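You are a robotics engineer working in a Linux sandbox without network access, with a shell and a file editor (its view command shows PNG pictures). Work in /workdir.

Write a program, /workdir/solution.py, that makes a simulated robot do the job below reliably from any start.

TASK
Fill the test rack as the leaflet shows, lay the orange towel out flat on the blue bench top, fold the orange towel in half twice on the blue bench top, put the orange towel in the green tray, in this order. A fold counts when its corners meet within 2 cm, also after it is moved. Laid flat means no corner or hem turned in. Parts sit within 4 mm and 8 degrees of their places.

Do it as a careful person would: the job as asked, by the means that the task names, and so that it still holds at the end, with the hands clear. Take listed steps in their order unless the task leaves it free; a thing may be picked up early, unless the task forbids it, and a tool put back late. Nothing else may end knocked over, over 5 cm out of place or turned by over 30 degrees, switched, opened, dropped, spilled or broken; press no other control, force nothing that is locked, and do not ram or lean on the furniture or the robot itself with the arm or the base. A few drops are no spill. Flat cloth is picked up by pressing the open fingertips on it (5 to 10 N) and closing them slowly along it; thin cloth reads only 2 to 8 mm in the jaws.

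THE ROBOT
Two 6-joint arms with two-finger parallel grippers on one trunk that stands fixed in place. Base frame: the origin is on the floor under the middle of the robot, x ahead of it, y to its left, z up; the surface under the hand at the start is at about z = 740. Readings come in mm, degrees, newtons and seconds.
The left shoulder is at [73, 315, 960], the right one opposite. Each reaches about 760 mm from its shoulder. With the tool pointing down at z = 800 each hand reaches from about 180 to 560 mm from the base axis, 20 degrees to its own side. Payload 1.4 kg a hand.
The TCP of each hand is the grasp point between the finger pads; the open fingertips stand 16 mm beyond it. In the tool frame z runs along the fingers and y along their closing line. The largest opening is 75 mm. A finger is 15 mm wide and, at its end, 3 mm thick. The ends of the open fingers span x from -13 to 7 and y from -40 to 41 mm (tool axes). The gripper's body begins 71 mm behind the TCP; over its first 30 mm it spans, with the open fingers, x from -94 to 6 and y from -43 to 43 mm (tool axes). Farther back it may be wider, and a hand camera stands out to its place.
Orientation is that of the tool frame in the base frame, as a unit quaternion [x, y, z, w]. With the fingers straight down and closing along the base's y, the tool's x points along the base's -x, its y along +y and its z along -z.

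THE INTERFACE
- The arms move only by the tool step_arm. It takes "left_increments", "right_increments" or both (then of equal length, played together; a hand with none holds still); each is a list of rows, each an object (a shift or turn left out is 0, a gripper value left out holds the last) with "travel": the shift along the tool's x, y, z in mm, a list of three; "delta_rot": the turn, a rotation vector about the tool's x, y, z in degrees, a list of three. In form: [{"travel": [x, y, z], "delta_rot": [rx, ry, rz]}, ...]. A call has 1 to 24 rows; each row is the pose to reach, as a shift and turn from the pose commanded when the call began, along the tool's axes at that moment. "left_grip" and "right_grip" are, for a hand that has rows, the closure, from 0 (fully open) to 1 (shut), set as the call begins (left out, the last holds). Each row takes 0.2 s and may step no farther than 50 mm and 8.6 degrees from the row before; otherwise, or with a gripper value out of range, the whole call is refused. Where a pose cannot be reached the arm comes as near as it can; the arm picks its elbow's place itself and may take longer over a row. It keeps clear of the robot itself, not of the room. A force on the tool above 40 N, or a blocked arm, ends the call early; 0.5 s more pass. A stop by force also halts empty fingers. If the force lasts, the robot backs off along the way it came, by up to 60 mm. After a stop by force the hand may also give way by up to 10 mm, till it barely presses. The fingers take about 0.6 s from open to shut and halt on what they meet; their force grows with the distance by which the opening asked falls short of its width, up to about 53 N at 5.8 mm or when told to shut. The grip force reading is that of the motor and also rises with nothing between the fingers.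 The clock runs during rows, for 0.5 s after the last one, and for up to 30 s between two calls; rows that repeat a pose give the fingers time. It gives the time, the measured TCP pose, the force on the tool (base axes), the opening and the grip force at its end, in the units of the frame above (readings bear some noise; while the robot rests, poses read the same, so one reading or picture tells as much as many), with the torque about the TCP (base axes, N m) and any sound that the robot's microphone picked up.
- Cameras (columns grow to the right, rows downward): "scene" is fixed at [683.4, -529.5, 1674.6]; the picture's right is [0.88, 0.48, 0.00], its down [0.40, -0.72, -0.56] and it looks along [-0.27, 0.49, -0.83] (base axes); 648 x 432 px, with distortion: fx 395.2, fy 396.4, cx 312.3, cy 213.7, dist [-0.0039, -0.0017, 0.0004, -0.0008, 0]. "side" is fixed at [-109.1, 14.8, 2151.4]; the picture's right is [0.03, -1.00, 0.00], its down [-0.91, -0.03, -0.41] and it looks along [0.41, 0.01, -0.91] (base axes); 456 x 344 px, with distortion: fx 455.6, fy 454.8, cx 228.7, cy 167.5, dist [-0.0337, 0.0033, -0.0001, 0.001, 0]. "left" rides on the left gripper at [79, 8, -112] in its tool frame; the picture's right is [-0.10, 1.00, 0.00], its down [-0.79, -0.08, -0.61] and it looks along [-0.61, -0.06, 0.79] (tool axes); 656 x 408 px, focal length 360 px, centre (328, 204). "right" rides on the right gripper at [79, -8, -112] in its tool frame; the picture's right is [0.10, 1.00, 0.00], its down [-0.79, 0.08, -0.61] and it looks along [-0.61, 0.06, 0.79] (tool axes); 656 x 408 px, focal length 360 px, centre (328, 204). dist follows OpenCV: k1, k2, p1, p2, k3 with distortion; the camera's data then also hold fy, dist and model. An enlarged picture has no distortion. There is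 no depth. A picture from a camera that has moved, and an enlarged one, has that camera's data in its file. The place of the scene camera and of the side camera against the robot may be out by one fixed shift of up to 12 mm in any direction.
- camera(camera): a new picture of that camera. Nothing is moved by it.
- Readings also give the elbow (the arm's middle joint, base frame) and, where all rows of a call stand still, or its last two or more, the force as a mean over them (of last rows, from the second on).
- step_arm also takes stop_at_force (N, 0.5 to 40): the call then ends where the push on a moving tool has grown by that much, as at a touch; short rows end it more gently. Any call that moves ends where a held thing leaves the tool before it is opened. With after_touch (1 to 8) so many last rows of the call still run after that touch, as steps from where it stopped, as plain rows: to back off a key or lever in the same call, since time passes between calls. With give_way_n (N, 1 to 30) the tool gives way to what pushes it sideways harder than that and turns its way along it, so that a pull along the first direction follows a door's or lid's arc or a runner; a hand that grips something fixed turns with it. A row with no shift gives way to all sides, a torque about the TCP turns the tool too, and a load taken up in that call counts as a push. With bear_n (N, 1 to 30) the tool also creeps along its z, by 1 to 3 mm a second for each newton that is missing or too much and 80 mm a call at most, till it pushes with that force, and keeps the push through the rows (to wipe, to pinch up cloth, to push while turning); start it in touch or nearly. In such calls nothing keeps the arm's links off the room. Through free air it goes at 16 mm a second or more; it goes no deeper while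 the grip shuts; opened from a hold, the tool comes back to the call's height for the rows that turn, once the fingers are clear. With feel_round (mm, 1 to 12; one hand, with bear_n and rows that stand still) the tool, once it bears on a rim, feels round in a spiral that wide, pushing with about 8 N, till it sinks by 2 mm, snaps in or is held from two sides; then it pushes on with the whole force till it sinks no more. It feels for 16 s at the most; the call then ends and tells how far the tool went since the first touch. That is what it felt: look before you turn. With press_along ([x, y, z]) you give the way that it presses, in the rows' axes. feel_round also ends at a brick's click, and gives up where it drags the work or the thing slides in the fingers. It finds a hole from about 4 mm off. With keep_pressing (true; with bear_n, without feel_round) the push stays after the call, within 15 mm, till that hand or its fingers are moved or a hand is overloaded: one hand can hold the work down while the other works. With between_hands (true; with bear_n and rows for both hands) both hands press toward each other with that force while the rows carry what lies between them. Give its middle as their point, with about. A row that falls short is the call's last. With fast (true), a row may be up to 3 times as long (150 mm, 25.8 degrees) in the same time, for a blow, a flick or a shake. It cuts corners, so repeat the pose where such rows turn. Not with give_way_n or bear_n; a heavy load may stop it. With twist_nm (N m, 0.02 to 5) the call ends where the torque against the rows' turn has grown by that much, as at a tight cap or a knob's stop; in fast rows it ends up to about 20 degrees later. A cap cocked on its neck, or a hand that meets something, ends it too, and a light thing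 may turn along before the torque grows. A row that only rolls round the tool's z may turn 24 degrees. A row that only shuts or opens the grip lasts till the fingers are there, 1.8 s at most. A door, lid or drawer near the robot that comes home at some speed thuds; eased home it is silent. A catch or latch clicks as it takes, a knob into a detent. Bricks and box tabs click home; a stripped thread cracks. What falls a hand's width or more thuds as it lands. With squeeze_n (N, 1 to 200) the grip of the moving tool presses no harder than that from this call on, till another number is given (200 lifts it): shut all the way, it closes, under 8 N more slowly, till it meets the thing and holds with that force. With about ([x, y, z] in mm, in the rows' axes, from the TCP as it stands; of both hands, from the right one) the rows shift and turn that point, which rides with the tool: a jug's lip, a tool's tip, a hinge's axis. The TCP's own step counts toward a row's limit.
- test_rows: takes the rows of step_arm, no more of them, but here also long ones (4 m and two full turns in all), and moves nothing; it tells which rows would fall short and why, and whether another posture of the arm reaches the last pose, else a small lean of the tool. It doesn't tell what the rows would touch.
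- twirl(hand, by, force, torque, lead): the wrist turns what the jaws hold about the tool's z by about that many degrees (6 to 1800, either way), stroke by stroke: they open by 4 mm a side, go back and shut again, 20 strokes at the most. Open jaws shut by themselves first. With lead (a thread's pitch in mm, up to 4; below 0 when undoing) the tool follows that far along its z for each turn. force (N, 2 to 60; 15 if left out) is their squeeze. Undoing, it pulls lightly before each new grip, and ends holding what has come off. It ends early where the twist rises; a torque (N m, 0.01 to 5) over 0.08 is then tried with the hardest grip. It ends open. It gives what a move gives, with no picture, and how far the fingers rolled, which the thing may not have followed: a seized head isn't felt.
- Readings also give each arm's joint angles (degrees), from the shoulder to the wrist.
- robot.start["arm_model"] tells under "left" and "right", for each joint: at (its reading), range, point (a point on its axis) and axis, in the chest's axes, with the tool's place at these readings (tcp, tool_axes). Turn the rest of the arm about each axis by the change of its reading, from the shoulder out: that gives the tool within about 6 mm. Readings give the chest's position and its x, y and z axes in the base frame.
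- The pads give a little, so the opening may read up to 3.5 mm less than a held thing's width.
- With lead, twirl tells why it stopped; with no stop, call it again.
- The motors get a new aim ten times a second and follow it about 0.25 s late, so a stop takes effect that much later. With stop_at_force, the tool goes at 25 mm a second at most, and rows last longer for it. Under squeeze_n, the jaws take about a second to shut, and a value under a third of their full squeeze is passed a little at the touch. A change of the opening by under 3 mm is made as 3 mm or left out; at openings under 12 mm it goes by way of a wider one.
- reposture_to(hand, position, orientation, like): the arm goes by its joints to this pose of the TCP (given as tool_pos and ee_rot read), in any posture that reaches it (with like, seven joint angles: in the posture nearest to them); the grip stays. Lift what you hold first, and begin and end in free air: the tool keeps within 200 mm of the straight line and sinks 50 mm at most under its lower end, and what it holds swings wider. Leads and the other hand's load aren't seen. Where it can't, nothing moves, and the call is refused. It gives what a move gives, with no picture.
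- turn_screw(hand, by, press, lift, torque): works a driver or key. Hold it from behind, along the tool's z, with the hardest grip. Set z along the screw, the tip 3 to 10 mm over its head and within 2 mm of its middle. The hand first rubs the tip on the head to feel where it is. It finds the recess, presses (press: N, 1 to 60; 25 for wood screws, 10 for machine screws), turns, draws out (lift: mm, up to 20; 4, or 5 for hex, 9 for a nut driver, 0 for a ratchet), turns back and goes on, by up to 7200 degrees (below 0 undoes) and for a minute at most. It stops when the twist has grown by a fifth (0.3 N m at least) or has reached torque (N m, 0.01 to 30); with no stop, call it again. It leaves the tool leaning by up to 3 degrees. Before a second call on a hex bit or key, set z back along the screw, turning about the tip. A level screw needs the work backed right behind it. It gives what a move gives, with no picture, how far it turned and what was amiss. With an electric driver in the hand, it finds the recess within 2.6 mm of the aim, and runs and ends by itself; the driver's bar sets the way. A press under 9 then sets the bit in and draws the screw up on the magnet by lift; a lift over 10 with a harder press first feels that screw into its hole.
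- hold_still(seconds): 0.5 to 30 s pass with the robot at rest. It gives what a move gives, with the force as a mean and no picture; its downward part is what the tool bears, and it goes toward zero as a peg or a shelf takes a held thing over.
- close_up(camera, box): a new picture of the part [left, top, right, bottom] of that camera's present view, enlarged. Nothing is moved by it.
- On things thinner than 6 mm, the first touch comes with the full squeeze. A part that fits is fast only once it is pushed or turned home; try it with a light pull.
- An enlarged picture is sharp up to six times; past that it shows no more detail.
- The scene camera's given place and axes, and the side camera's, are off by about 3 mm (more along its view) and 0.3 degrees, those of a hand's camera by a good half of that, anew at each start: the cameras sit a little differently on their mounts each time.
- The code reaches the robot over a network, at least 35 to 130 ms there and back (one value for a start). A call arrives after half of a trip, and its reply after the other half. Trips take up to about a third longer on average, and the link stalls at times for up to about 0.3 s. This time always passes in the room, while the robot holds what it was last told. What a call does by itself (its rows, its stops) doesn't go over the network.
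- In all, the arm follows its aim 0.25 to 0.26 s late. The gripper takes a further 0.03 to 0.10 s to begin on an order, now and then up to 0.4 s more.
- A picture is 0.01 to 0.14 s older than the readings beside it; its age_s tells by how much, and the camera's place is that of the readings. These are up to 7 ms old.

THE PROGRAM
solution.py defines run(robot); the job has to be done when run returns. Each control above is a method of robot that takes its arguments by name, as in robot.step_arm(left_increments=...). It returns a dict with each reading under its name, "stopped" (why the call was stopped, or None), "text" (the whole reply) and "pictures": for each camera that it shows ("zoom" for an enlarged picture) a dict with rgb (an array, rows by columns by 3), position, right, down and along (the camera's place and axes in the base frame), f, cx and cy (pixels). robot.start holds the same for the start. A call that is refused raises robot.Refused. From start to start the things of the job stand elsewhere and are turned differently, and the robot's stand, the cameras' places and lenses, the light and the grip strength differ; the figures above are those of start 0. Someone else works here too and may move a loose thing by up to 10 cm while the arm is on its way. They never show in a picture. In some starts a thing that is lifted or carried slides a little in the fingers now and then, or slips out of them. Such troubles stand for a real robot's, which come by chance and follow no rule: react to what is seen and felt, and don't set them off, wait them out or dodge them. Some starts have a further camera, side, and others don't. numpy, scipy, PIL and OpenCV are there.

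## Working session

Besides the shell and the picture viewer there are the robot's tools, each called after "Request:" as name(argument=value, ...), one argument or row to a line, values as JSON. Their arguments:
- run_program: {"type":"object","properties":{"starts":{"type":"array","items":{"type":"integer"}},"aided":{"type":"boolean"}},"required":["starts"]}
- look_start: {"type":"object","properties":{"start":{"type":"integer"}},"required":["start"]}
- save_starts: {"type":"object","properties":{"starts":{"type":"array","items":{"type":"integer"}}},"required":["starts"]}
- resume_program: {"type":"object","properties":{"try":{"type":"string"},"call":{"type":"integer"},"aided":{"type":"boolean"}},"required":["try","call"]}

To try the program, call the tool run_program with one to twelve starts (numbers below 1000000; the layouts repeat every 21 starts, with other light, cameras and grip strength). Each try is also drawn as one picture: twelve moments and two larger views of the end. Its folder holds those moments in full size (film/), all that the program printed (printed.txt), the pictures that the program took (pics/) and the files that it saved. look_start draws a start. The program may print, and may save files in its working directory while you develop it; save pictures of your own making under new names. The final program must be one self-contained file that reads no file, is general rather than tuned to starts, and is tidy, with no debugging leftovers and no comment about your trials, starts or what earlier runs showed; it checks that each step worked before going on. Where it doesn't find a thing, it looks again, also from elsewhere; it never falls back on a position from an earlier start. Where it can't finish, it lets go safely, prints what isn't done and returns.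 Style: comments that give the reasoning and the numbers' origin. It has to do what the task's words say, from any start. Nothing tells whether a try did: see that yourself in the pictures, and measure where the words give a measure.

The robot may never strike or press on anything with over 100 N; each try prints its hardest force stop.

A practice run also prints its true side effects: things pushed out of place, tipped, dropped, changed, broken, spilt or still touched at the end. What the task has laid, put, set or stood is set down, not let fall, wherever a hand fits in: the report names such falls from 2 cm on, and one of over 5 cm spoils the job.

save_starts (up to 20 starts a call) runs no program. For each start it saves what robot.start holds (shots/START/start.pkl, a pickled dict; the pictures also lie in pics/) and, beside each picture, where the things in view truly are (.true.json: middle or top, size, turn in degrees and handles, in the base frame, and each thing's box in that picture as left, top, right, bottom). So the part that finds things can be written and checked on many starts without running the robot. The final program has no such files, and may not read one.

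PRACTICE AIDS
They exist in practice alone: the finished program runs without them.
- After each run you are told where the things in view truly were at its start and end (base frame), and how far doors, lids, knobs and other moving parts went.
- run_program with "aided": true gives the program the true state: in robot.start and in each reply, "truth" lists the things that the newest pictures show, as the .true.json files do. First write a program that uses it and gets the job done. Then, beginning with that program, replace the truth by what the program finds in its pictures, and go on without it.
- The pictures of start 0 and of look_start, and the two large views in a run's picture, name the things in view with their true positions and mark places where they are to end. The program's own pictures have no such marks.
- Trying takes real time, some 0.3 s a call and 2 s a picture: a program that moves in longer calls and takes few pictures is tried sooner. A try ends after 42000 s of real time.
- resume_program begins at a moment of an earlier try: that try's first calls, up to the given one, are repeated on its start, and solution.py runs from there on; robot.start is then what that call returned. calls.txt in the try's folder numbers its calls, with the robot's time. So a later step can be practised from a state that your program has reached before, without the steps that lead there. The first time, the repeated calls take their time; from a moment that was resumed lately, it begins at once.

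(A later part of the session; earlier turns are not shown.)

Request:
run_program(
  starts=[84,85,86,87,89,90,92,93,96,97,100,104],
  aided=true,
)

```text
start 84: the program ran to its end; ended at 496 s after 230 calls; force stops 0; side effects: kit acidity on the floor; kit ammonia on the floor; kit vial on the floor; kit nitrite on the floor; kit vial on the floor; kit cup on the floor; picture: runs/016_start84/film.png
truly, at the start (base frame, mm): acidity test bottle middle [392.0, 314.0, 776.0], turned -128.0 degrees; sample vial middle [426.0, 520.0, 770.0], turned -171.0 degrees; ammonia test bottle middle [397.0, 372.0, 776.0], turned 100.0 degrees; sample vial middle [285.0, 208.0, 770.0], turned -103.0 degrees; nitrite test bottle middle [321.0, 422.0, 776.0], turned -164.0 degrees; sample vial middle [501.0, 118.0, 770.0], turned 124.0 degrees; sample cup middle [360.0, 111.0, 765.0], turned 174.0 degrees; orange towel middle [586.0, 337.0, 762.0], its own corners [[588.0, 374.0, 743.0], [655.0, 268.0, 744.0], [582.0, 230.0, 769.0], [496.0, 429.0, 743.0]], 29% lying open; blue bench top top [615.0, -10.0, 740.0], turned -90.0 degrees; green tray top [530.0, -350.0, 744.0], turned -90.0 degrees; test rack middle [345.0, -330.0, 754.0], turned -90.0 degrees
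truly, at the end (base frame, mm): sample vial middle [426.0, 520.0, 770.0], turned -171.0 degrees; sample vial middle [243.0, 638.0, 10.0], turned -21.0 degrees; sample vial middle [422.0, 190.0, 10.0], turned -61.0 degrees; sample cup middle [291.0, 422.0, 17.0], turned -153.0 degrees; orange towel middle [430.0, 152.0, 769.0], its own corners [[372.0, 94.0, 743.0], [391.0, 124.0, 779.0], [409.0, 67.0, 755.0], [374.0, 207.0, 765.0]], 19% lying open; blue bench top top [615.0, -10.0, 740.0], turned -90.0 degrees; green tray top [530.0, -350.0, 744.0], turned -90.0 degrees; test rack middle [345.0, -330.0, 754.0], turned -90.0 degrees; towel tray middle [530.0, -350.0, 755.0], turned -90.0 degrees

start 85: the program ran to its end; ended at 617 s after 296 calls; force stops 0; side effects: kit acidity on the floor; kit vial on the floor; kit vial on the floor; kit nitrite on the floor; kit vial on the floor; kit cup on the floor; picture: runs/016_start85/film.png
truly, at the start (base frame, mm): acidity test bottle middle [476.0, 261.0, 776.0], turned 53.0 degrees; sample vial middle [406.0, 388.0, 770.0], turned -119.0 degrees; ammonia test bottle middle [444.0, 504.0, 776.0], turned -142.0 degrees; sample vial middle [396.0, 260.0, 770.0], turned -59.0 degrees; nitrite test bottle middle [482.0, 329.0, 776.0], turned -44.0 degrees; sample vial middle [426.0, 136.0, 770.0], turned 92.0 degrees; sample cup middle [548.0, 114.0, 765.0], turned -94.0 degrees; orange towel middle [693.0, 331.0, 762.0], its own corners [[703.0, 366.0, 743.0], [755.0, 250.0, 744.0], [684.0, 229.0, 778.0], [619.0, 435.0, 744.0]], 28% lying open; blue bench top top [715.0, -10.0, 740.0], turned -90.0 degrees; green tray top [630.0, -350.0, 744.0], turned -90.0 degrees; test rack middle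 [445.0, -330.0, 754.0], turned -90.0 degrees
truly, at the end (base frame, mm): ammonia test bottle middle [444.0, 504.0, 776.0], turned -142.0 degrees; sample cup middle [361.0, 162.0, 17.0], turned 10.0 degrees; orange towel middle [469.0, 39.0, 744.0], its own corners [[600.0, 237.0, 746.0], [592.0, -160.0, 743.0], [336.0, -141.0, 715.0], [360.0, 235.0, 745.0]], 89% lying open; blue bench top top [715.0, -10.0, 740.0], turned -90.0 degrees; green tray top [630.0, -350.0, 744.0], turned -90.0 degrees; test rack middle [445.0, -330.0, 754.0], turned -90.0 degrees

start 86: the program ran to its end; ended at 627 s after 316 calls; force stops 0; side effects: kit acidity on the floor; kit vial on the floor; kit ammonia on the floor; kit nitrite on the floor; kit vial on the floor; kit cup on the floor; picture: runs/016_start86/film.png
truly, at the start (base frame, mm): acidity test bottle middle [346.0, 180.0, 776.0], turned 147.0 degrees; sample vial middle [256.0, 543.0, 770.0], turned -137.0 degrees; ammonia test bottle middle [334.0, 466.0, 776.0], turned -174.0 degrees; sample vial middle [322.0, 677.0, 770.0], turned 18.0 degrees; nitrite test bottle middle [279.0, 426.0, 776.0], turned 30.0 degrees; sample vial middle [295.0, 317.0, 770.0], turned 164.0 degrees; sample cup middle [356.0, 570.0, 765.0], turned 17.0 degrees; orange towel middle [499.0, 417.0, 762.0], its own corners [[495.0, 453.0, 743.0], [576.0, 357.0, 743.0], [509.0, 313.0, 776.0], [395.0, 492.0, 743.0]], 28% lying open; blue bench top top [565.0, 140.0, 740.0], turned -90.0 degrees; green tray top [480.0, -200.0, 744.0], turned -90.0 degrees; test rack middle [295.0, -180.0, 754.0], turned -90.0 degrees; towel tray middle [480.0, -200.0, 755.0], turned -90.0 degrees
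truly, at the end (base frame, mm): sample vial middle [322.0, 677.0, 770.0], turned 18.0 degrees; orange towel middle [508.0, 226.0, 761.0], its own corners [[432.0, 115.0, 746.0], [540.0, 261.0, 777.0], [464.0, 303.0, 804.0], [496.0, 140.0, 743.0]], 28% lying open; blue bench top top [565.0, 140.0, 740.0], turned -90.0 degrees; green tray top [486.0, -213.0, 744.0], turned -89.0 degrees; test strip pack middle [280.0, -895.0, 756.0], turned -89.0 degrees; barley pellet pack middle [365.0, -895.0, 759.0], turned -89.0 degrees

start 87: the program ran to its end; ended at 704 s after 354 calls; force stops 0; side effects: kit acidity on the floor; kit ammonia on the floor; kit vial on the floor; kit nitrite on the floor; kit vial on the floor; picture: runs/016_start87/film.png
truly, at the start (base frame, mm): acidity test bottle middle [320.0, 118.0, 776.0], turned 98.0 degrees; sample vial middle [312.0, 366.0, 770.0], turned -126.0 degrees; ammonia test bottle middle [368.0, 273.0, 776.0], turned -117.0 degrees; sample vial middle [250.0, 183.0, 770.0], turned 18.0 degrees; nitrite test bottle middle [246.0, 306.0, 776.0], turned 120.0 degrees; sample vial middle [360.0, 526.0, 770.0], turned 39.0 degrees; sample cup middle [266.0, 545.0, 765.0], turned -128.0 degrees; orange towel middle [521.0, 330.0, 762.0], its own corners [[524.0, 367.0, 743.0], [600.0, 263.0, 743.0], [531.0, 225.0, 767.0], [423.0, 412.0, 743.0]], 28% lying open; blue bench top top [565.0, 40.0, 740.0], turned -90.0 degrees; green tray top [480.0, -300.0, 744.0], turned -90.0 degrees; test rack middle [295.0, -280.0, 754.0], turned -90.0 degrees; towel tray middle [480.0, -300.0, 755.0], turned -90.0 degrees
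truly, at the end (base frame, mm): acidity test bottle middle [145.0, 619.0, 13.0], turned -170.0 degrees; sample cup middle [266.0, 545.0, 765.0], turned -128.0 degrees; orange towel middle [467.0, -315.0, 756.0], its own corners [[425.0, -199.0, 747.0], [411.0, -207.0, 747.0], [397.0, -235.0, 747.0], [434.0, -213.0, 765.0]], 29% lying open; blue bench top top [565.0, 40.0, 740.0], turned -90.0 degrees; green tray top [480.0, -300.0, 744.0], turned -90.0 degrees; test rack middle [295.0, -280.0, 754.0], turned -90.0 degrees; towel tray middle [480.0, -300.0, 755.0], turned -90.0 degrees; test kit leaflet middle [751.0, -10.0, 873.0], turned -77.0 degrees

start 89: the program ran to its end; ended at 598 s after 297 calls; force stops 0; side effects: kit acidity on the floor; kit ammonia on the floor; kit vial on the floor; kit nitrite on the floor; kit vial on the floor; kit cup on the floor; picture: runs/016_start89/film.png
truly, at the start (base frame, mm): acidity test bottle middle [274.0, 206.0, 776.0], turned 4.0 degrees; sample vial middle [358.0, 500.0, 770.0], turned -143.0 degrees; ammonia test bottle middle [393.0, 420.0, 776.0], turned 23.0 degrees; sample vial middle [388.0, 197.0, 770.0], turned -143.0 degrees; nitrite test bottle middle [326.0, 398.0, 776.0], turned -82.0 degrees; sample vial middle [452.0, 145.0, 770.0], turned 159.0 degrees; sample cup middle [391.0, 123.0, 765.0], turned -116.0 degrees; orange towel middle [486.0, 238.0, 761.0], its own corners [[498.0, 267.0, 743.0], [546.0, 149.0, 743.0], [466.0, 154.0, 799.0], [413.0, 343.0, 743.0]], 31% lying open; blue bench top top [615.0, -10.0, 740.0], turned -90.0 degrees; green tray top [530.0, -350.0, 744.0], turned -90.0 degrees; test rack middle [345.0, -330.0, 754.0], turned -90.0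 degrees
truly, at the end (base frame, mm): sample vial middle [358.0, 500.0, 770.0], turned -143.0 degrees; orange towel middle [403.0, -118.0, 758.0], its own corners [[311.0, -143.0, 751.0], [419.0, 47.0, 743.0], [436.0, -4.0, 745.0], [357.0, -146.0, 743.0]], 31% lying open; blue bench top top [615.0, -10.0, 740.0], turned -90.0 degrees; green tray top [530.0, -350.0, 744.0], turned -90.0 degrees; test rack middle [345.0, -330.0, 754.0], turned -90.0 degrees; towel tray middle [530.0, -350.0, 755.0], turned -90.0 degrees

start 90: the program ran to its end; ended at 617 s after 284 calls; force stops 0; side effects: kit acidity on the floor; kit vial on the floor; kit ammonia on the floor; kit vial on the floor; kit nitrite on the floor; kit vial on the floor; picture: runs/016_start90/film.png
truly, at the start (base frame, mm): acidity test bottle middle [410.0, 327.0, 776.0], turned 109.0 degrees; sample vial middle [481.0, 228.0, 770.0], turned -80.0 degrees; ammonia test bottle middle [402.0, 397.0, 776.0], turned -60.0 degrees; sample vial middle [552.0, 453.0, 770.0], turned 163.0 degrees; nitrite test bottle middle [338.0, 399.0, 776.0], turned -30.0 degrees; sample vial middle [343.0, 250.0, 770.0], turned -100.0 degrees; sample cup middle [478.0, 155.0, 765.0], turned -84.0 degrees; orange towel middle [581.0, 256.0, 763.0], its own corners [[581.0, 293.0, 743.0], [652.0, 190.0, 744.0], [586.0, 150.0, 776.0], [484.0, 340.0, 743.0]], 28% lying open; blue bench top top [665.0, -10.0, 740.0], turned -90.0 degrees; green tray top [580.0, -350.0, 744.0], turned -90.0 degrees; test rack middle [395.0, -330.0, 754.0], turned -90.0 degrees
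truly, at the end (base frame, mm): sample vial middle [49.0, 357.0, 10.0], turned -80.0 degrees; sample cup middle [-171.0, 610.0, 17.0], turned -103.0 degrees; orange towel middle [486.0, 158.0, 765.0], its own corners [[422.0, 133.0, 743.0], [491.0, 149.0, 775.0], [404.0, 107.0, 751.0], [443.0, 178.0, 743.0]], 23% lying open; blue bench top top [665.0, -10.0, 740.0], turned -90.0 degrees; green tray top [580.0, -350.0, 744.0], turned -90.0 degrees; test rack middle [395.0, -330.0, 754.0], turned -90.0 degrees

start 92: the program ran to its end; ended at 583 s after 287 calls; force stops 0; side effects: kit acidity on the floor; kit vial on the floor; kit ammonia on the floor; kit vial on the floor; kit nitrite on the floor; kit vial on the floor; picture: runs/016_start92/film.png
truly, at the start (base frame, mm): acidity test bottle middle [499.0, 165.0, 776.0], turned -43.0 degrees; sample vial middle [479.0, 270.0, 770.0], turned -167.0 degrees; ammonia test bottle middle [425.0, 250.0, 776.0], turned 99.0 degrees; sample vial middle [388.0, 361.0, 770.0], turned -110.0 degrees; nitrite test bottle middle [464.0, 405.0, 776.0], turned -126.0 degrees; sample vial middle [349.0, 227.0, 770.0], turned -14.0 degrees; sample cup middle [438.0, 125.0, 765.0], turned 31.0 degrees; orange towel middle [647.0, 346.0, 761.0], its own corners [[647.0, 380.0, 743.0], [723.0, 279.0, 743.0], [654.0, 245.0, 773.0], [550.0, 420.0, 743.0]], 28% lying open; blue bench top top [665.0, 40.0, 740.0], turned -90.0 degrees; green tray top [580.0, -300.0, 744.0], turned -90.0 degrees; test rack middle [395.0, -280.0, 754.0], turned -90.0 degrees
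truly, at the end (base frame, mm): sample vial middle [295.0, 744.0, 10.0], turned -110.0 degrees; sample vial middle [68.0, 906.0, 10.0], turned -82.0 degrees; nitrite test bottle middle [203.0, 551.0, 13.0], turned -132.0 degrees; sample vial middle [295.0, 643.0, 10.0], turned 31.0 degrees; sample cup middle [246.0, 752.0, 25.0], turned 125.0 degrees; orange towel middle [389.0, 81.0, 750.0], its own corners [[479.0, 275.0, 743.0], [463.0, -103.0, 748.0], [319.0, -103.0, 745.0], [356.0, 257.0, 743.0]], 55% lying open; blue bench top top [665.0, 40.0, 740.0], turned -90.0 degrees; green tray top [580.0, -300.0, 744.0], turned -90.0 degrees; test rack middle [395.0, -280.0, 754.0], turned -90.0 degrees

start 93: the program ran to its end; ended at 603 s after 300 calls; force stops 0; side effects: kit acidity on the floor; kit vial on the floor; kit ammonia on the floor; kit vial on the floor; kit nitrite on the floor; kit vial on the floor; picture: runs/016_start93/film.png
truly, at the start (base frame, mm): acidity test bottle middle [422.0, 537.0, 776.0], turned -66.0 degrees; sample vial middle [350.0, 457.0, 770.0], turned -60.0 degrees; ammonia test bottle middle [505.0, 534.0, 776.0], turned -121.0 degrees; sample vial middle [348.0, 148.0, 770.0], turned 41.0 degrees; nitrite test bottle middle [523.0, 188.0, 776.0], turned -74.0 degrees; sample vial middle [451.0, 277.0, 770.0], turned -173.0 degrees; sample cup middle [385.0, 285.0, 765.0], turned 109.0 degrees; orange towel middle [598.0, 319.0, 761.0], its own corners [[591.0, 348.0, 742.0], [681.0, 266.0, 744.0], [616.0, 220.0, 774.0], [487.0, 381.0, 743.0]], 28% lying open; blue bench top top [665.0, 40.0, 740.0], turned -90.0 degrees; green tray top [580.0, -300.0, 744.0], turned -90.0 degrees; test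 rack middle [395.0, -280.0, 754.0], turned -90.0 degrees
truly, at the end (base frame, mm): orange towel middle [418.0, 68.0, 752.0], its own corners [[354.0, 170.0, 743.0], [404.0, 167.0, 743.0], [344.0, 133.0, 743.0], [367.0, 167.0, 761.0]], 28% lying open; blue bench top top [665.0, 40.0, 740.0], turned -90.0 degrees; green tray top [580.0, -300.0, 744.0], turned -90.0 degrees; test rack middle [395.0, -280.0, 754.0], turned -90.0 degrees

start 96: the program ran to its end; ended at 577 s after 294 calls; force stops 0; side effects: kit acidity on the floor; kit vial on the floor; kit ammonia on the floor; kit vial on the floor; kit nitrite on the floor; kit vial on the floor; picture: runs/016_start96/film.png
truly, at the start (base frame, mm): acidity test bottle middle [566.0, 479.0, 776.0], turned 95.0 degrees; sample vial middle [382.0, 255.0, 770.0], turned 153.0 degrees; ammonia test bottle middle [399.0, 174.0, 776.0], turned 38.0 degrees; sample vial middle [401.0, 448.0, 770.0], turned -33.0 degrees; nitrite test bottle middle [462.0, 390.0, 776.0], turned 133.0 degrees; sample vial middle [422.0, 112.0, 770.0], turned 82.0 degrees; sample cup middle [368.0, 332.0, 765.0], turned 14.0 degrees; orange towel middle [604.0, 329.0, 763.0], its own corners [[602.0, 363.0, 743.0], [685.0, 265.0, 743.0], [619.0, 227.0, 776.0], [503.0, 399.0, 743.0]], 27% lying open; blue bench top top [665.0, 40.0, 740.0], turned -90.0 degrees; green tray top [580.0, -300.0, 744.0], turned -90.0 degrees; test rack middle [395.0, -280.0, 754.0], turned -90.0 degrees
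truly, at the end (base frame, mm): acidity test bottle middle [224.0, 674.0, 13.0], turned -35.0 degrees; sample vial middle [185.0, 600.0, 10.0], turned -56.0 degrees; nitrite test bottle middle [404.0, 571.0, 13.0], turned -36.0 degrees; sample vial middle [0.0, 384.0, 10.0], turned -99.0 degrees; sample cup middle [286.0, 663.0, 25.0], turned -144.0 degrees; orange towel middle [567.0, -325.0, 757.0], its own corners [[500.0, -235.0, 760.0], [501.0, -265.0, 747.0], [510.0, -212.0, 749.0], [486.0, -233.0, 747.0]], 28% lying open; blue bench top top [665.0, 40.0, 740.0], turned -90.0 degrees; green tray top [580.0, -300.0, 744.0], turned -90.0 degrees; test rack middle [395.0, -280.0, 754.0], turned -90.0 degrees; towel tray middle [580.0, -300.0, 755.0], turned -90.0 degrees

start 97: the program ran to its end; ended at 627 s after 304 calls; force stops 0; side effects: kit vial on the floor; kit nitrite on the floor; kit cup on the floor; picture: runs/016_start97/film.png
truly, at the start (base frame, mm): acidity test bottle middle [400.0, 319.0, 776.0], turned -92.0 degrees; sample vial middle [218.0, 647.0, 770.0], turned 97.0 degrees; ammonia test bottle middle [263.0, 638.0, 776.0], turned 92.0 degrees; sample vial middle [317.0, 596.0, 770.0], turned 66.0 degrees; nitrite test bottle middle [266.0, 244.0, 776.0], turned 164.0 degrees; sample vial middle [194.0, 238.0, 770.0], turned 86.0 degrees; sample cup middle [279.0, 416.0, 765.0], turned -15.0 degrees; orange towel middle [446.0, 458.0, 762.0], its own corners [[443.0, 495.0, 743.0], [523.0, 397.0, 744.0], [455.0, 357.0, 777.0], [343.0, 534.0, 743.0]], 27% lying open; blue bench top top [515.0, 190.0, 740.0], turned -90.0 degrees; green tray top [430.0, -150.0, 744.0], turned -90.0 degrees; test rack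 middle [245.0, -130.0, 754.0], turned -90.0 degrees; towel tray middle [430.0, -150.0, 755.0], turned -90.0 degrees
truly, at the end (base frame, mm): acidity test bottle middle [194.0, 811.0, 753.0], turned -13.0 degrees; sample vial middle [181.0, 566.0, 750.0], turned -175.0 degrees; ammonia test bottle middle [197.0, 693.0, 753.0], turned 65.0 degrees; sample vial middle [-811.0, 575.0, 10.0], turned -154.0 degrees; sample vial middle [194.0, 238.0, 770.0], turned 86.0 degrees; sample cup middle [-293.0, 732.0, 17.0], turned 146.0 degrees; orange towel middle [484.0, 286.0, 754.0], its own corners [[344.0, 386.0, 743.0], [523.0, 96.0, 759.0], [433.0, 264.0, 748.0], [502.0, 422.0, 770.0]], 42% lying open; blue bench top top [515.0, 190.0, 740.0], turned -90.0 degrees; green tray top [430.0, -150.0, 744.0], turned -90.0 degrees; test strip pack middle [230.0, -845.0, 756.0], turned -89.0 degrees; barley pellet pack middle [315.0, -845.0, 759.0], turned -89.0 degrees; liner patch pack middle [400.0, -845.0, 753.0], turned -91.0 degrees

start 100: the program ran to its end; ended at 837 s after 408 calls; force stops 0; side effects: kit acidity on the floor; kit vial on the floor; kit ammonia on the floor; kit vial on the floor; kit vial on the floor; picture: runs/016_start100/film.png
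truly, at the start (base frame, mm): acidity test bottle middle [298.0, 208.0, 776.0], turned -50.0 degrees; sample vial middle [296.0, 142.0, 770.0], turned 97.0 degrees; ammonia test bottle middle [365.0, 426.0, 776.0], turned -80.0 degrees; sample vial middle [258.0, 400.0, 770.0], turned 90.0 degrees; nitrite test bottle middle [294.0, 582.0, 776.0], turned -147.0 degrees; sample vial middle [311.0, 481.0, 770.0], turned -57.0 degrees; sample cup middle [262.0, 305.0, 765.0], turned -43.0 degrees; orange towel middle [517.0, 315.0, 761.0], its own corners [[515.0, 346.0, 742.0], [581.0, 241.0, 744.0], [508.0, 212.0, 772.0], [423.0, 398.0, 743.0]], 28% lying open; blue bench top top [565.0, 40.0, 740.0], turned -90.0 degrees; green tray top [480.0, -300.0, 744.0], turned -90.0 degrees; test rack middle [295.0, -280.0, 754.0], turned -90.0 degrees; towel tray middle [480.0, -300.0, 755.0], turned -90.0 degrees
truly, at the end (base frame, mm): ammonia test bottle middle [105.0, 596.0, 13.0], turned -125.0 degrees; nitrite test bottle middle [294.0, 582.0, 776.0], turned -147.0 degrees; sample vial middle [-17.0, 518.0, 30.0], turned -103.0 degrees; sample cup middle [288.0, 375.0, 765.0], turned -47.0 degrees; orange towel middle [468.0, -320.0, 756.0], its own corners [[408.0, -248.0, 747.0], [423.0, -217.0, 761.0], [393.0, -218.0, 747.0], [422.0, -207.0, 750.0]], 29% lying open; blue bench top top [565.0, 40.0, 740.0], turned -90.0 degrees; green tray top [480.0, -300.0, 744.0], turned -90.0 degrees; test rack middle [295.0, -280.0, 754.0], turned -90.0 degrees; towel tray middle [480.0, -300.0, 755.0], turned -90.0 degrees

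start 104: the program ran to its end; ended at 33 s after 31 calls; force stops 0; side effects: none; picture: runs/016_start104/film.png
truly, at the start (base frame, mm): acidity test bottle middle [363.0, 465.0, 776.0], turned -35.0 degrees; sample vial middle [244.0, 227.0, 770.0], turned -47.0 degrees; ammonia test bottle middle [278.0, 282.0, 776.0], turned -157.0 degrees; sample vial middle [458.0, 202.0, 770.0], turned 73.0 degrees; nitrite test bottle middle [321.0, 383.0, 776.0], turned 82.0 degrees; sample vial middle [354.0, 161.0, 770.0], turned -18.0 degrees; sample cup middle [277.0, 129.0, 765.0], turned -179.0 degrees; orange towel middle [489.0, 398.0, 762.0], its own corners [[485.0, 433.0, 743.0], [576.0, 349.0, 744.0], [510.0, 301.0, 769.0], [385.0, 462.0, 743.0]], 27% lying open; blue bench top top [565.0, 40.0, 740.0], turned -90.0 degrees; green tray top [480.0, -300.0, 744.0], turned -90.0 degrees; test rack middle [295.0, -280.0, 754.0], turned -90.0 degrees
truly, at the end (base frame, mm): acidity test bottle middle [363.0, 465.0, 776.0], turned -35.0 degrees; sample vial middle [244.0, 227.0, 770.0], turned -47.0 degrees; ammonia test bottle middle [278.0, 282.0, 776.0], turned -157.0 degrees; sample vial middle [458.0, 202.0, 770.0], turned 73.0 degrees; nitrite test bottle middle [321.0, 383.0, 776.0], turned 82.0 degrees; sample vial middle [354.0, 161.0, 770.0], turned -18.0 degrees; sample cup middle [277.0, 129.0, 765.0], turned -179.0 degrees; orange towel middle [489.0, 398.0, 762.0], its own corners [[485.0, 433.0, 743.0], [576.0, 349.0, 744.0], [510.0, 301.0, 769.0], [385.0, 462.0, 743.0]], 27% lying open; blue bench top top [565.0, 40.0, 740.0], turned -90.0 degrees; green tray top [480.0, -300.0, 744.0], turned -90.0 degrees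; test rack middle [295.0, -280.0, 754.0], turned -90.0 degrees; towel tray middle [480.0, -300.0, 755.0], turned -90.0 degrees
<run_path>.Trouble: the rack is nowhere to be seen
```

```bash
cd /workdir; for s in 84 85 86 87 89 90 92 93 96 97 100; do echo "== $s"; grep -E 'OPEN|REFINE|RECT|FOLD|MOVE|TROUBLE|Traceback|CHECKPOINT (flat|fold)' runs/016_start$s/say.txt | cut -c1-200; done; cat runs/016_start104/say.txt
```

```text
== 84
[78 159s] OPEN left
[133 273s] RECT flat [343.5  17.4] -4 [155.4 350. ] area 0.346 true [167  54 351 249] 0.33
[133 273s] OPEN right
[148 310s] TROUBLE the left hand can't get at the towel's corner
[163 342s] RECT flat [ 415.5 -100.5] -39 [163.6 212.7] area 0.226 true [ 43  56 215 189] 0.22
[163 342s] OPEN right
[187 399s] TROUBLE the left hand can't get at the towel's corner
[200 425s] RECT flat [ 418.  -107.6] -88 [140.8 171.4] area 0.177 true [ 89  57 125 127] 0.17
[200 425s] OPEN left
[216 463s] TROUBLE the towel's corner is not where it was
[230 496s] RECT flat [421.4 146.2] -22 [165.6 177.9] area 0.203 true [ 50  64 144 115] 0.19
== 85
[78 150s] OPEN left
[142 282s] RECT flat [480.  50.] 0 [273. 401.] area 0.89 true [395 265 372 180] 0.9
[142 282s] REFINE [1. 0. 0.]
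[174 351s] RECT flat [499.5  56.9] -2 [285.1 394.7] area 0.939 true [389 272 357 208] 0.95
[174 351s] REFINE [1. 0. 0.]
[221 466s] RECT flat [517.2  38.4] 3 [255.  395.5] area 0.816 true [382 160 370 228] 0.8
[221 466s] OPEN right
[296 617s] RECT flat [472.9  38. ] -1 [258.  398.3] area 0.904 true [397 258 377 240] 0.89
== 86
[81 169s] OPEN left
[139 282s] TROUBLE a move ended early: out of reach
[153 309s] OPEN left
[212 423s] RECT flat [342.3 168.3] -4 [169.4 368.3] area 0.378 true [180  58 358 252] 0.35
[212 423s] OPEN right
[227 458s] TROUBLE the left hand can't get at the towel's corner
[241 486s] RECT flat [407.8 -70.5] 35 [162.8 203.8] area 0.206 true [ 91  78 101 118] 0.19
[241 486s] OPEN right
[241 486s] TROUBLE the right hand can't get at the towel's corner
[253 504s] RECT flat [410.2 -73.9] 41 [163.3 210.7] area 0.208 true [ 91  78 101 118] 0.19
[253 504s] OPEN left
[253 504s] TROUBLE the left hand can't get at the towel's corner
[265 522s] RECT flat [407.7 -69.4] 36 [164.2 201.9] area 0.206 true [ 91  78 101 118] 0.19
[265 522s] OPEN left
[303 601s] TROUBLE no long hem of the towel lies open
[316 626s] RECT flat [503.8 195.2] -5 [136.8 297.8] area 0.28 true [184  90 176  68] 0.28
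== 87
[77 161s] OPEN left
[99 210s] TROUBLE a move ended early: out of reach
[118 237s] RECT flat [398. 162.] 0 [185. 301.] area 0.313 true [123 183 172 185] 0.31
[118 237s] OPEN left
[141 291s] TROUBLE a move ended early: out of reach
[160 327s] RECT flat [346.3 105.7] 17 [173.5 323.5] area 0.357 true [208  24 219  33] 0.33
[160 327s] OPEN right
[182 380s] TROUBLE a move ended early: out of reach
[192 392s] TROUBLE a move ended early: out of reach
[204 409s] OPEN left
[267 536s] RECT flat [392.1  92.2] 2 [283.4 412.2] area 1.002 true [397 265 386 273] 0.99
[267 536s] CHECKPOINT flat
[267 536s] FOLD1 25
[296 592s] RECT fold1 [361.  99.] 0 [163. 403.] area 0.55 true [397  22 394  24] 0.52 pairs [[-23, 4], [-22, 1], [9, 397], [10, 394]]
[296 592s] CHECKPOINT fold1
[302 609s] FOLD2 0 56
[325 652s] RECT fold2 [374.1  30.3] -10 [169.3 219.5] area 0.312 true [14 35 51 25] 0.29 pairs [[-18, 10], [7, 35], [12, 8], [37, 33]]
[325 652s] CHECKPOINT fold2
[329 659s] MOVE 15 56
[350 698s] RECT tray [ 472.2 -316.7] -6 [172.3 237.6] area 0.319 true [16 31 46 24] 0.29 pairs [[-9, 14], [14, 28], [14, 8], [37, 22]]
== 89
[82 159s] OPEN left
[100 199s] TROUBLE a move ended early: out of reach
[116 228s] RECT flat [369.8 108.1] -19 [168.4 277.7] area 0.324 true [245 180  63  74] 0.31
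[116 228s] OPEN left
[138 278s] TROUBLE a move ended early: out of reach
[154 308s] RECT flat [334. 107.] 0 [181. 223.] area 0.248 true [112  94 129  71] 0.25
[154 308s] OPEN right
[169 343s] TROUBLE the left hand can't get at the towel's corner
[183 368s] RECT flat [ 411.8 -128.3] 14 [155.7 271.2] area 0.25 true [143  43 157  82] 0.24
[183 368s] OPEN right
[183 368s] TROUBLE the right hand can't get at the towel's corner
[195 384s] RECT flat [ 411.8 -128.3] 14 [155.7 271.2] area 0.251 true [143  43 157  82] 0.24
[195 384s] OPEN left
[216 435s] TROUBLE a move ended early: out of reach
[232 463s] RECT flat [354.6  76.7] -9 [156.6 332.4] area 0.322 true [135 197 160 141] 0.31
[232 463s] OPEN left
[250 501s] TROUBLE a move ended early: out of reach
[266 528s] RECT flat [415.8 132.8] -10 [183.8 207.8] area 0.249 true [ 72 158  60 138] 0.25
[266 528s] OPEN right
[283 570s] TROUBLE the left hand can't get at the towel's corner
[297 598s] RECT flat [ 408.8 -120.6] 27 [187.9 290.8] area 0.341 true [218  53 162  46] 0.31
== 90
[82 172s] OPEN left
[100 213s] TROUBLE a move ended early: out of reach
[115 245s] RECT flat [439.7 122.1] -8 [172.8 261.6] area 0.318 true [201 203  91  82] 0.31
[115 245s] OPEN left
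[137 296s] TROUBLE a move ended early: out of reach
[153 322s] RECT flat [467.9 157.8] 30 [177.8 243.5] area 0.282 true [171  92 201  83] 0.28
[153 322s] OPEN right
[171 364s] TROUBLE a move ended early: out of reach
[194 405s] RECT flat [ 466.2 -142.3] -10 [159.8 267. ] area 0.305 true [189 138  50  32] 0.28
[194 405s] OPEN right
[210 448s] TROUBLE the left hand can't get at the towel's corner
[227 483s] RECT flat [ 473.8 -149.4] -27 [168.3 175.4] area 0.2 true [72 79 54 65] 0.18
[227 483s] OPEN left
[240 517s] TROUBLE the right hand can't get at the towel's corner
[253 543s] RECT flat [467.7 156.3] -36 [152.4 176.7] area 0.191 true [ 48  62 124 107] 0.18
[253 543s] OPEN left
[270 586s] TROUBLE the right hand can't get at the towel's corner
[284 617s] RECT flat [468.2 162.8] 58 [156.8 214.4] area 0.226 true [77 99 81 49] 0.23
== 92
[82 169s] OPEN left
[120 248s] TROUBLE no long hem of the towel lies open
[137 282s] RECT flat [502.2 141.1] 2 [219.  430.9] area 0.574 true [364 247 275 187] 0.56
[137 282s] OPEN left
[157 327s] TROUBLE a move ended early: out of reach
[174 358s] RECT flat [463.9 188.8] 4 [186.  305.3] area 0.378 true [283 150 151  75] 0.34
[174 358s] OPEN right
[192 398s] TROUBLE a move ended early: out of reach
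[210 431s] RECT flat [ 441.  -115.2] 9 [179.3 377.5] area 0.406 true [228 143 161  19] 0.34
[210 431s] OPEN right
[210 431s] TROUBLE the right hand can't get at the towel's corner
[226 454s] RECT flat [ 439.7 -115. ] 8 [178.9 376.3] area 0.406 true [228 143 161  19] 0.34
[226 454s] OPEN left
[287 583s] RECT flat [404.3  82.5] -1 [174.4 398.8] area 0.562 true [378 144 361 124] 0.55
== 93
[85 167s] OPEN left
[147 290s] RECT flat [445.6 101.1] 2 [288.8 384.7] area 0.913 true [367 212 373 267] 0.89
[147 290s] REFINE [-1. -0. -0.]
[177 352s] RECT flat [437.6  80.4] -2 [284.8 397.1] area 0.967 true [388 232 387 272] 0.94
[177 352s] REFINE [-1. -0. -0.]
[208 417s] RECT flat [434.1  76.5] -2 [282.5 398.6] area 0.934 true [396 268 365 270] 0.92
[208 417s] REFINE [1. 0. 0.]
[238 482s] RECT flat [451.5  90. ] -2 [290.7 401.5] area 0.989 true [385 274 398 267] 0.98
[238 482s] CHECKPOINT flat
[238 482s] FOLD1 15
[266 536s] RECT fold1 [406.5  83.9] -2 [157.  406.7] area 0.537 true [394  24 396  25] 0.51 pairs [[-24, 3], [-23, 5], [5, 394], [6, 396]]
[266 536s] CHECKPOINT fold1
[271 551s] FOLD2 15 70
[291 590s] RECT fold2 [410.9  69.7] -5 [158.6 233.3] area 0.296 true [50 68 44 22] 0.28 pairs [[-13, 3], [60, 34], [-50, 3], [23, 34]]
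[291 590s] CHECKPOINT fold2
== 96
[83 160s] OPEN left
[122 238s] TROUBLE no long hem of the towel lies open
[138 268s] RECT flat [491.2 134.5] 2 [219.9 459.5] area 0.571 true [362 217 305 250] 0.55
[138 268s] OPEN left
[205 400s] RECT flat [446.9  88.9] -1 [286.  398.2] area 0.988 true [384 272 397 264] 0.97
[205 400s] CHECKPOINT flat
[205 400s] FOLD1 25
[234 455s] RECT fold1 [416.5  87.2] -2 [166.9 401.1] area 0.556 true [394  26 397  24] 0.53 pairs [[23, 0], [25, 3], [0, 394], [2, 397]]
[234 455s] CHECKPOINT fold1
[239 470s] FOLD2 15 70
[264 520s] RECT fold2 [415.   65.3] -1 [160.8 225. ] area 0.297 true [44 56 31 20] 0.29 pairs [[17, -2], [-8, -56], [-5, 43], [-30, -11]]
[264 520s] CHECKPOINT fold2
[269 529s] MOVE 15 56
[290 570s] RECT tray [ 572.6 -319.1] 1 [169.2 221.7] area 0.306 true [32 53 31 19] 0.28 pairs [[14, -2], [-9, -53], [-1, 30], [-24, -21]]
== 97
[84 183s] OPEN left
[152 324s] RECT flat [382.3 239.7] -3 [287.  400.6] area 1.007 true [398 278 379 270] 0.99
[152 324s] CHECKPOINT flat
[152 324s] FOLD1 15
[181 388s] RECT fold1 [361. 242.] 0 [155. 409.] area 0.498 true [391  53 392  29] 0.48 pairs [[-29, 4], [51, 10], [-63, 386], [17, 392]]
[181 388s] CHECKPOINT fold1
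[192 411s] OPEN left
[200 435s] TROUBLE the left hand does not hold the towel
[215 463s] RECT flat [386.8  33.3] -65 [152.6 208.8] area 0.205 true [ 65 109  58  60] 0.19
[215 463s] OPEN left
[215 463s] TROUBLE the left hand can't get at the towel's corner
[227 480s] RECT flat [382.   29.9] -61 [164.4 220. ] area 0.211 true [ 65 109  58  60] 0.19
[227 480s] OPEN right
[227 480s] TROUBLE the right hand can't get at the towel's corner
[241 502s] RECT flat [387.   33.3] -67 [151.3 209.8] area 0.207 true [ 65 109  58  60] 0.19
[241 502s] OPEN right
[241 502s] TROUBLE the right hand can't get at the towel's corner
[253 519s] RECT flat [381.4  29.4] -61 [164.  221.6] area 0.214 true [ 65 109  58  60] 0.19
[253 519s] OPEN left
[291 600s] TROUBLE no long hem of the towel lies open
[304 626s] RECT flat [446.6 269.4] -9 [239.7 311.7] area 0.435 true [341 190 173 164] 0.42
== 100
[82 176s] OPEN left
[98 214s] TROUBLE a move was refused: it found no way there; nothing moved
[115 246s] RECT flat [384.5 130. ] -10 [193.4 277.8] area 0.376 true [182 209  94 111] 0.37
[115 246s] OPEN left
[137 298s] TROUBLE a move ended early: out of reach
[155 325s] RECT flat [403.5 157.8] 6 [192.4 318.2] area 0.396 true [195  92  19 228] 0.39
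[155 325s] OPEN right
[194 403s] TROUBLE no long hem of the towel lies open
[211 439s] RECT flat [447.6 107.3] -7 [220.  495.7] area 0.618 true [385 264 383 267] 0.6
[211 439s] OPEN right
[235 498s] TROUBLE a move ended early: out of reach
[254 537s] RECT flat [374.7 -53.7] -6 [186.7 317.5] area 0.406 true [254 166 264  83] 0.38
[254 537s] OPEN left
[322 674s] RECT flat [398.2  72.4] 1 [285.6 399. ] area 0.978 true [385 271 397 260] 0.96
[322 674s] CHECKPOINT flat
[322 674s] FOLD1 25
[351 731s] RECT fold1 [361.3  80. ] -2 [171.2 399.8] area 0.567 true [393  25 396  25] 0.54 pairs [[24, 0], [24, -3], [-13, -393], [-13, -396]]
[351 731s] CHECKPOINT fold1
[353 735s] FOLD2 15 70
[376 779s] RECT fold2 [363.   1.] 0 [167. 219.] area 0.312 true [49 32 42 52] 0.29 pairs [[-17, -50], [31, 5], [-6, -48], [42, 7]]
[376 779s] CHECKPOINT fold2
[380 786s] MOVE 30 70
[403 831s] RECT tray [ 469.6 -318.8] -1 [167.2 229.7] area 0.315 true [37 33 31 43] 0.29 pairs [[-14, -41], [30, 1], [-15, -31], [29, 11]]
[31 33s] Traceback (most recent call last):
  File "solution.py", line 2098, in run
    try: main(Logged(robot))
         ~~~~^^^^^^^^^^^^^^^
  File "solution.py", line 2224, in main
    bench = quick(robot); DEV.update(bench=bench, limit=3600)
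  File "solution.py", line 2134, in quick
    bench.get_ready(); say("rack", bench.rack[0], *[arm.errors for arm in bench.rig.arms.values()])
    ~~~~~~~~~~~~~~~^^
  File "solution.py", line 1226, in get_ready
    self.rack = self.find_rack()
                ~~~~~~~~~~~~~~^^
  File "solution.py", line 1219, in find_rack
    raise Trouble("the rack is nowhere to be seen")
<run_path>.Trouble: the rack is nowhere to be seen
```

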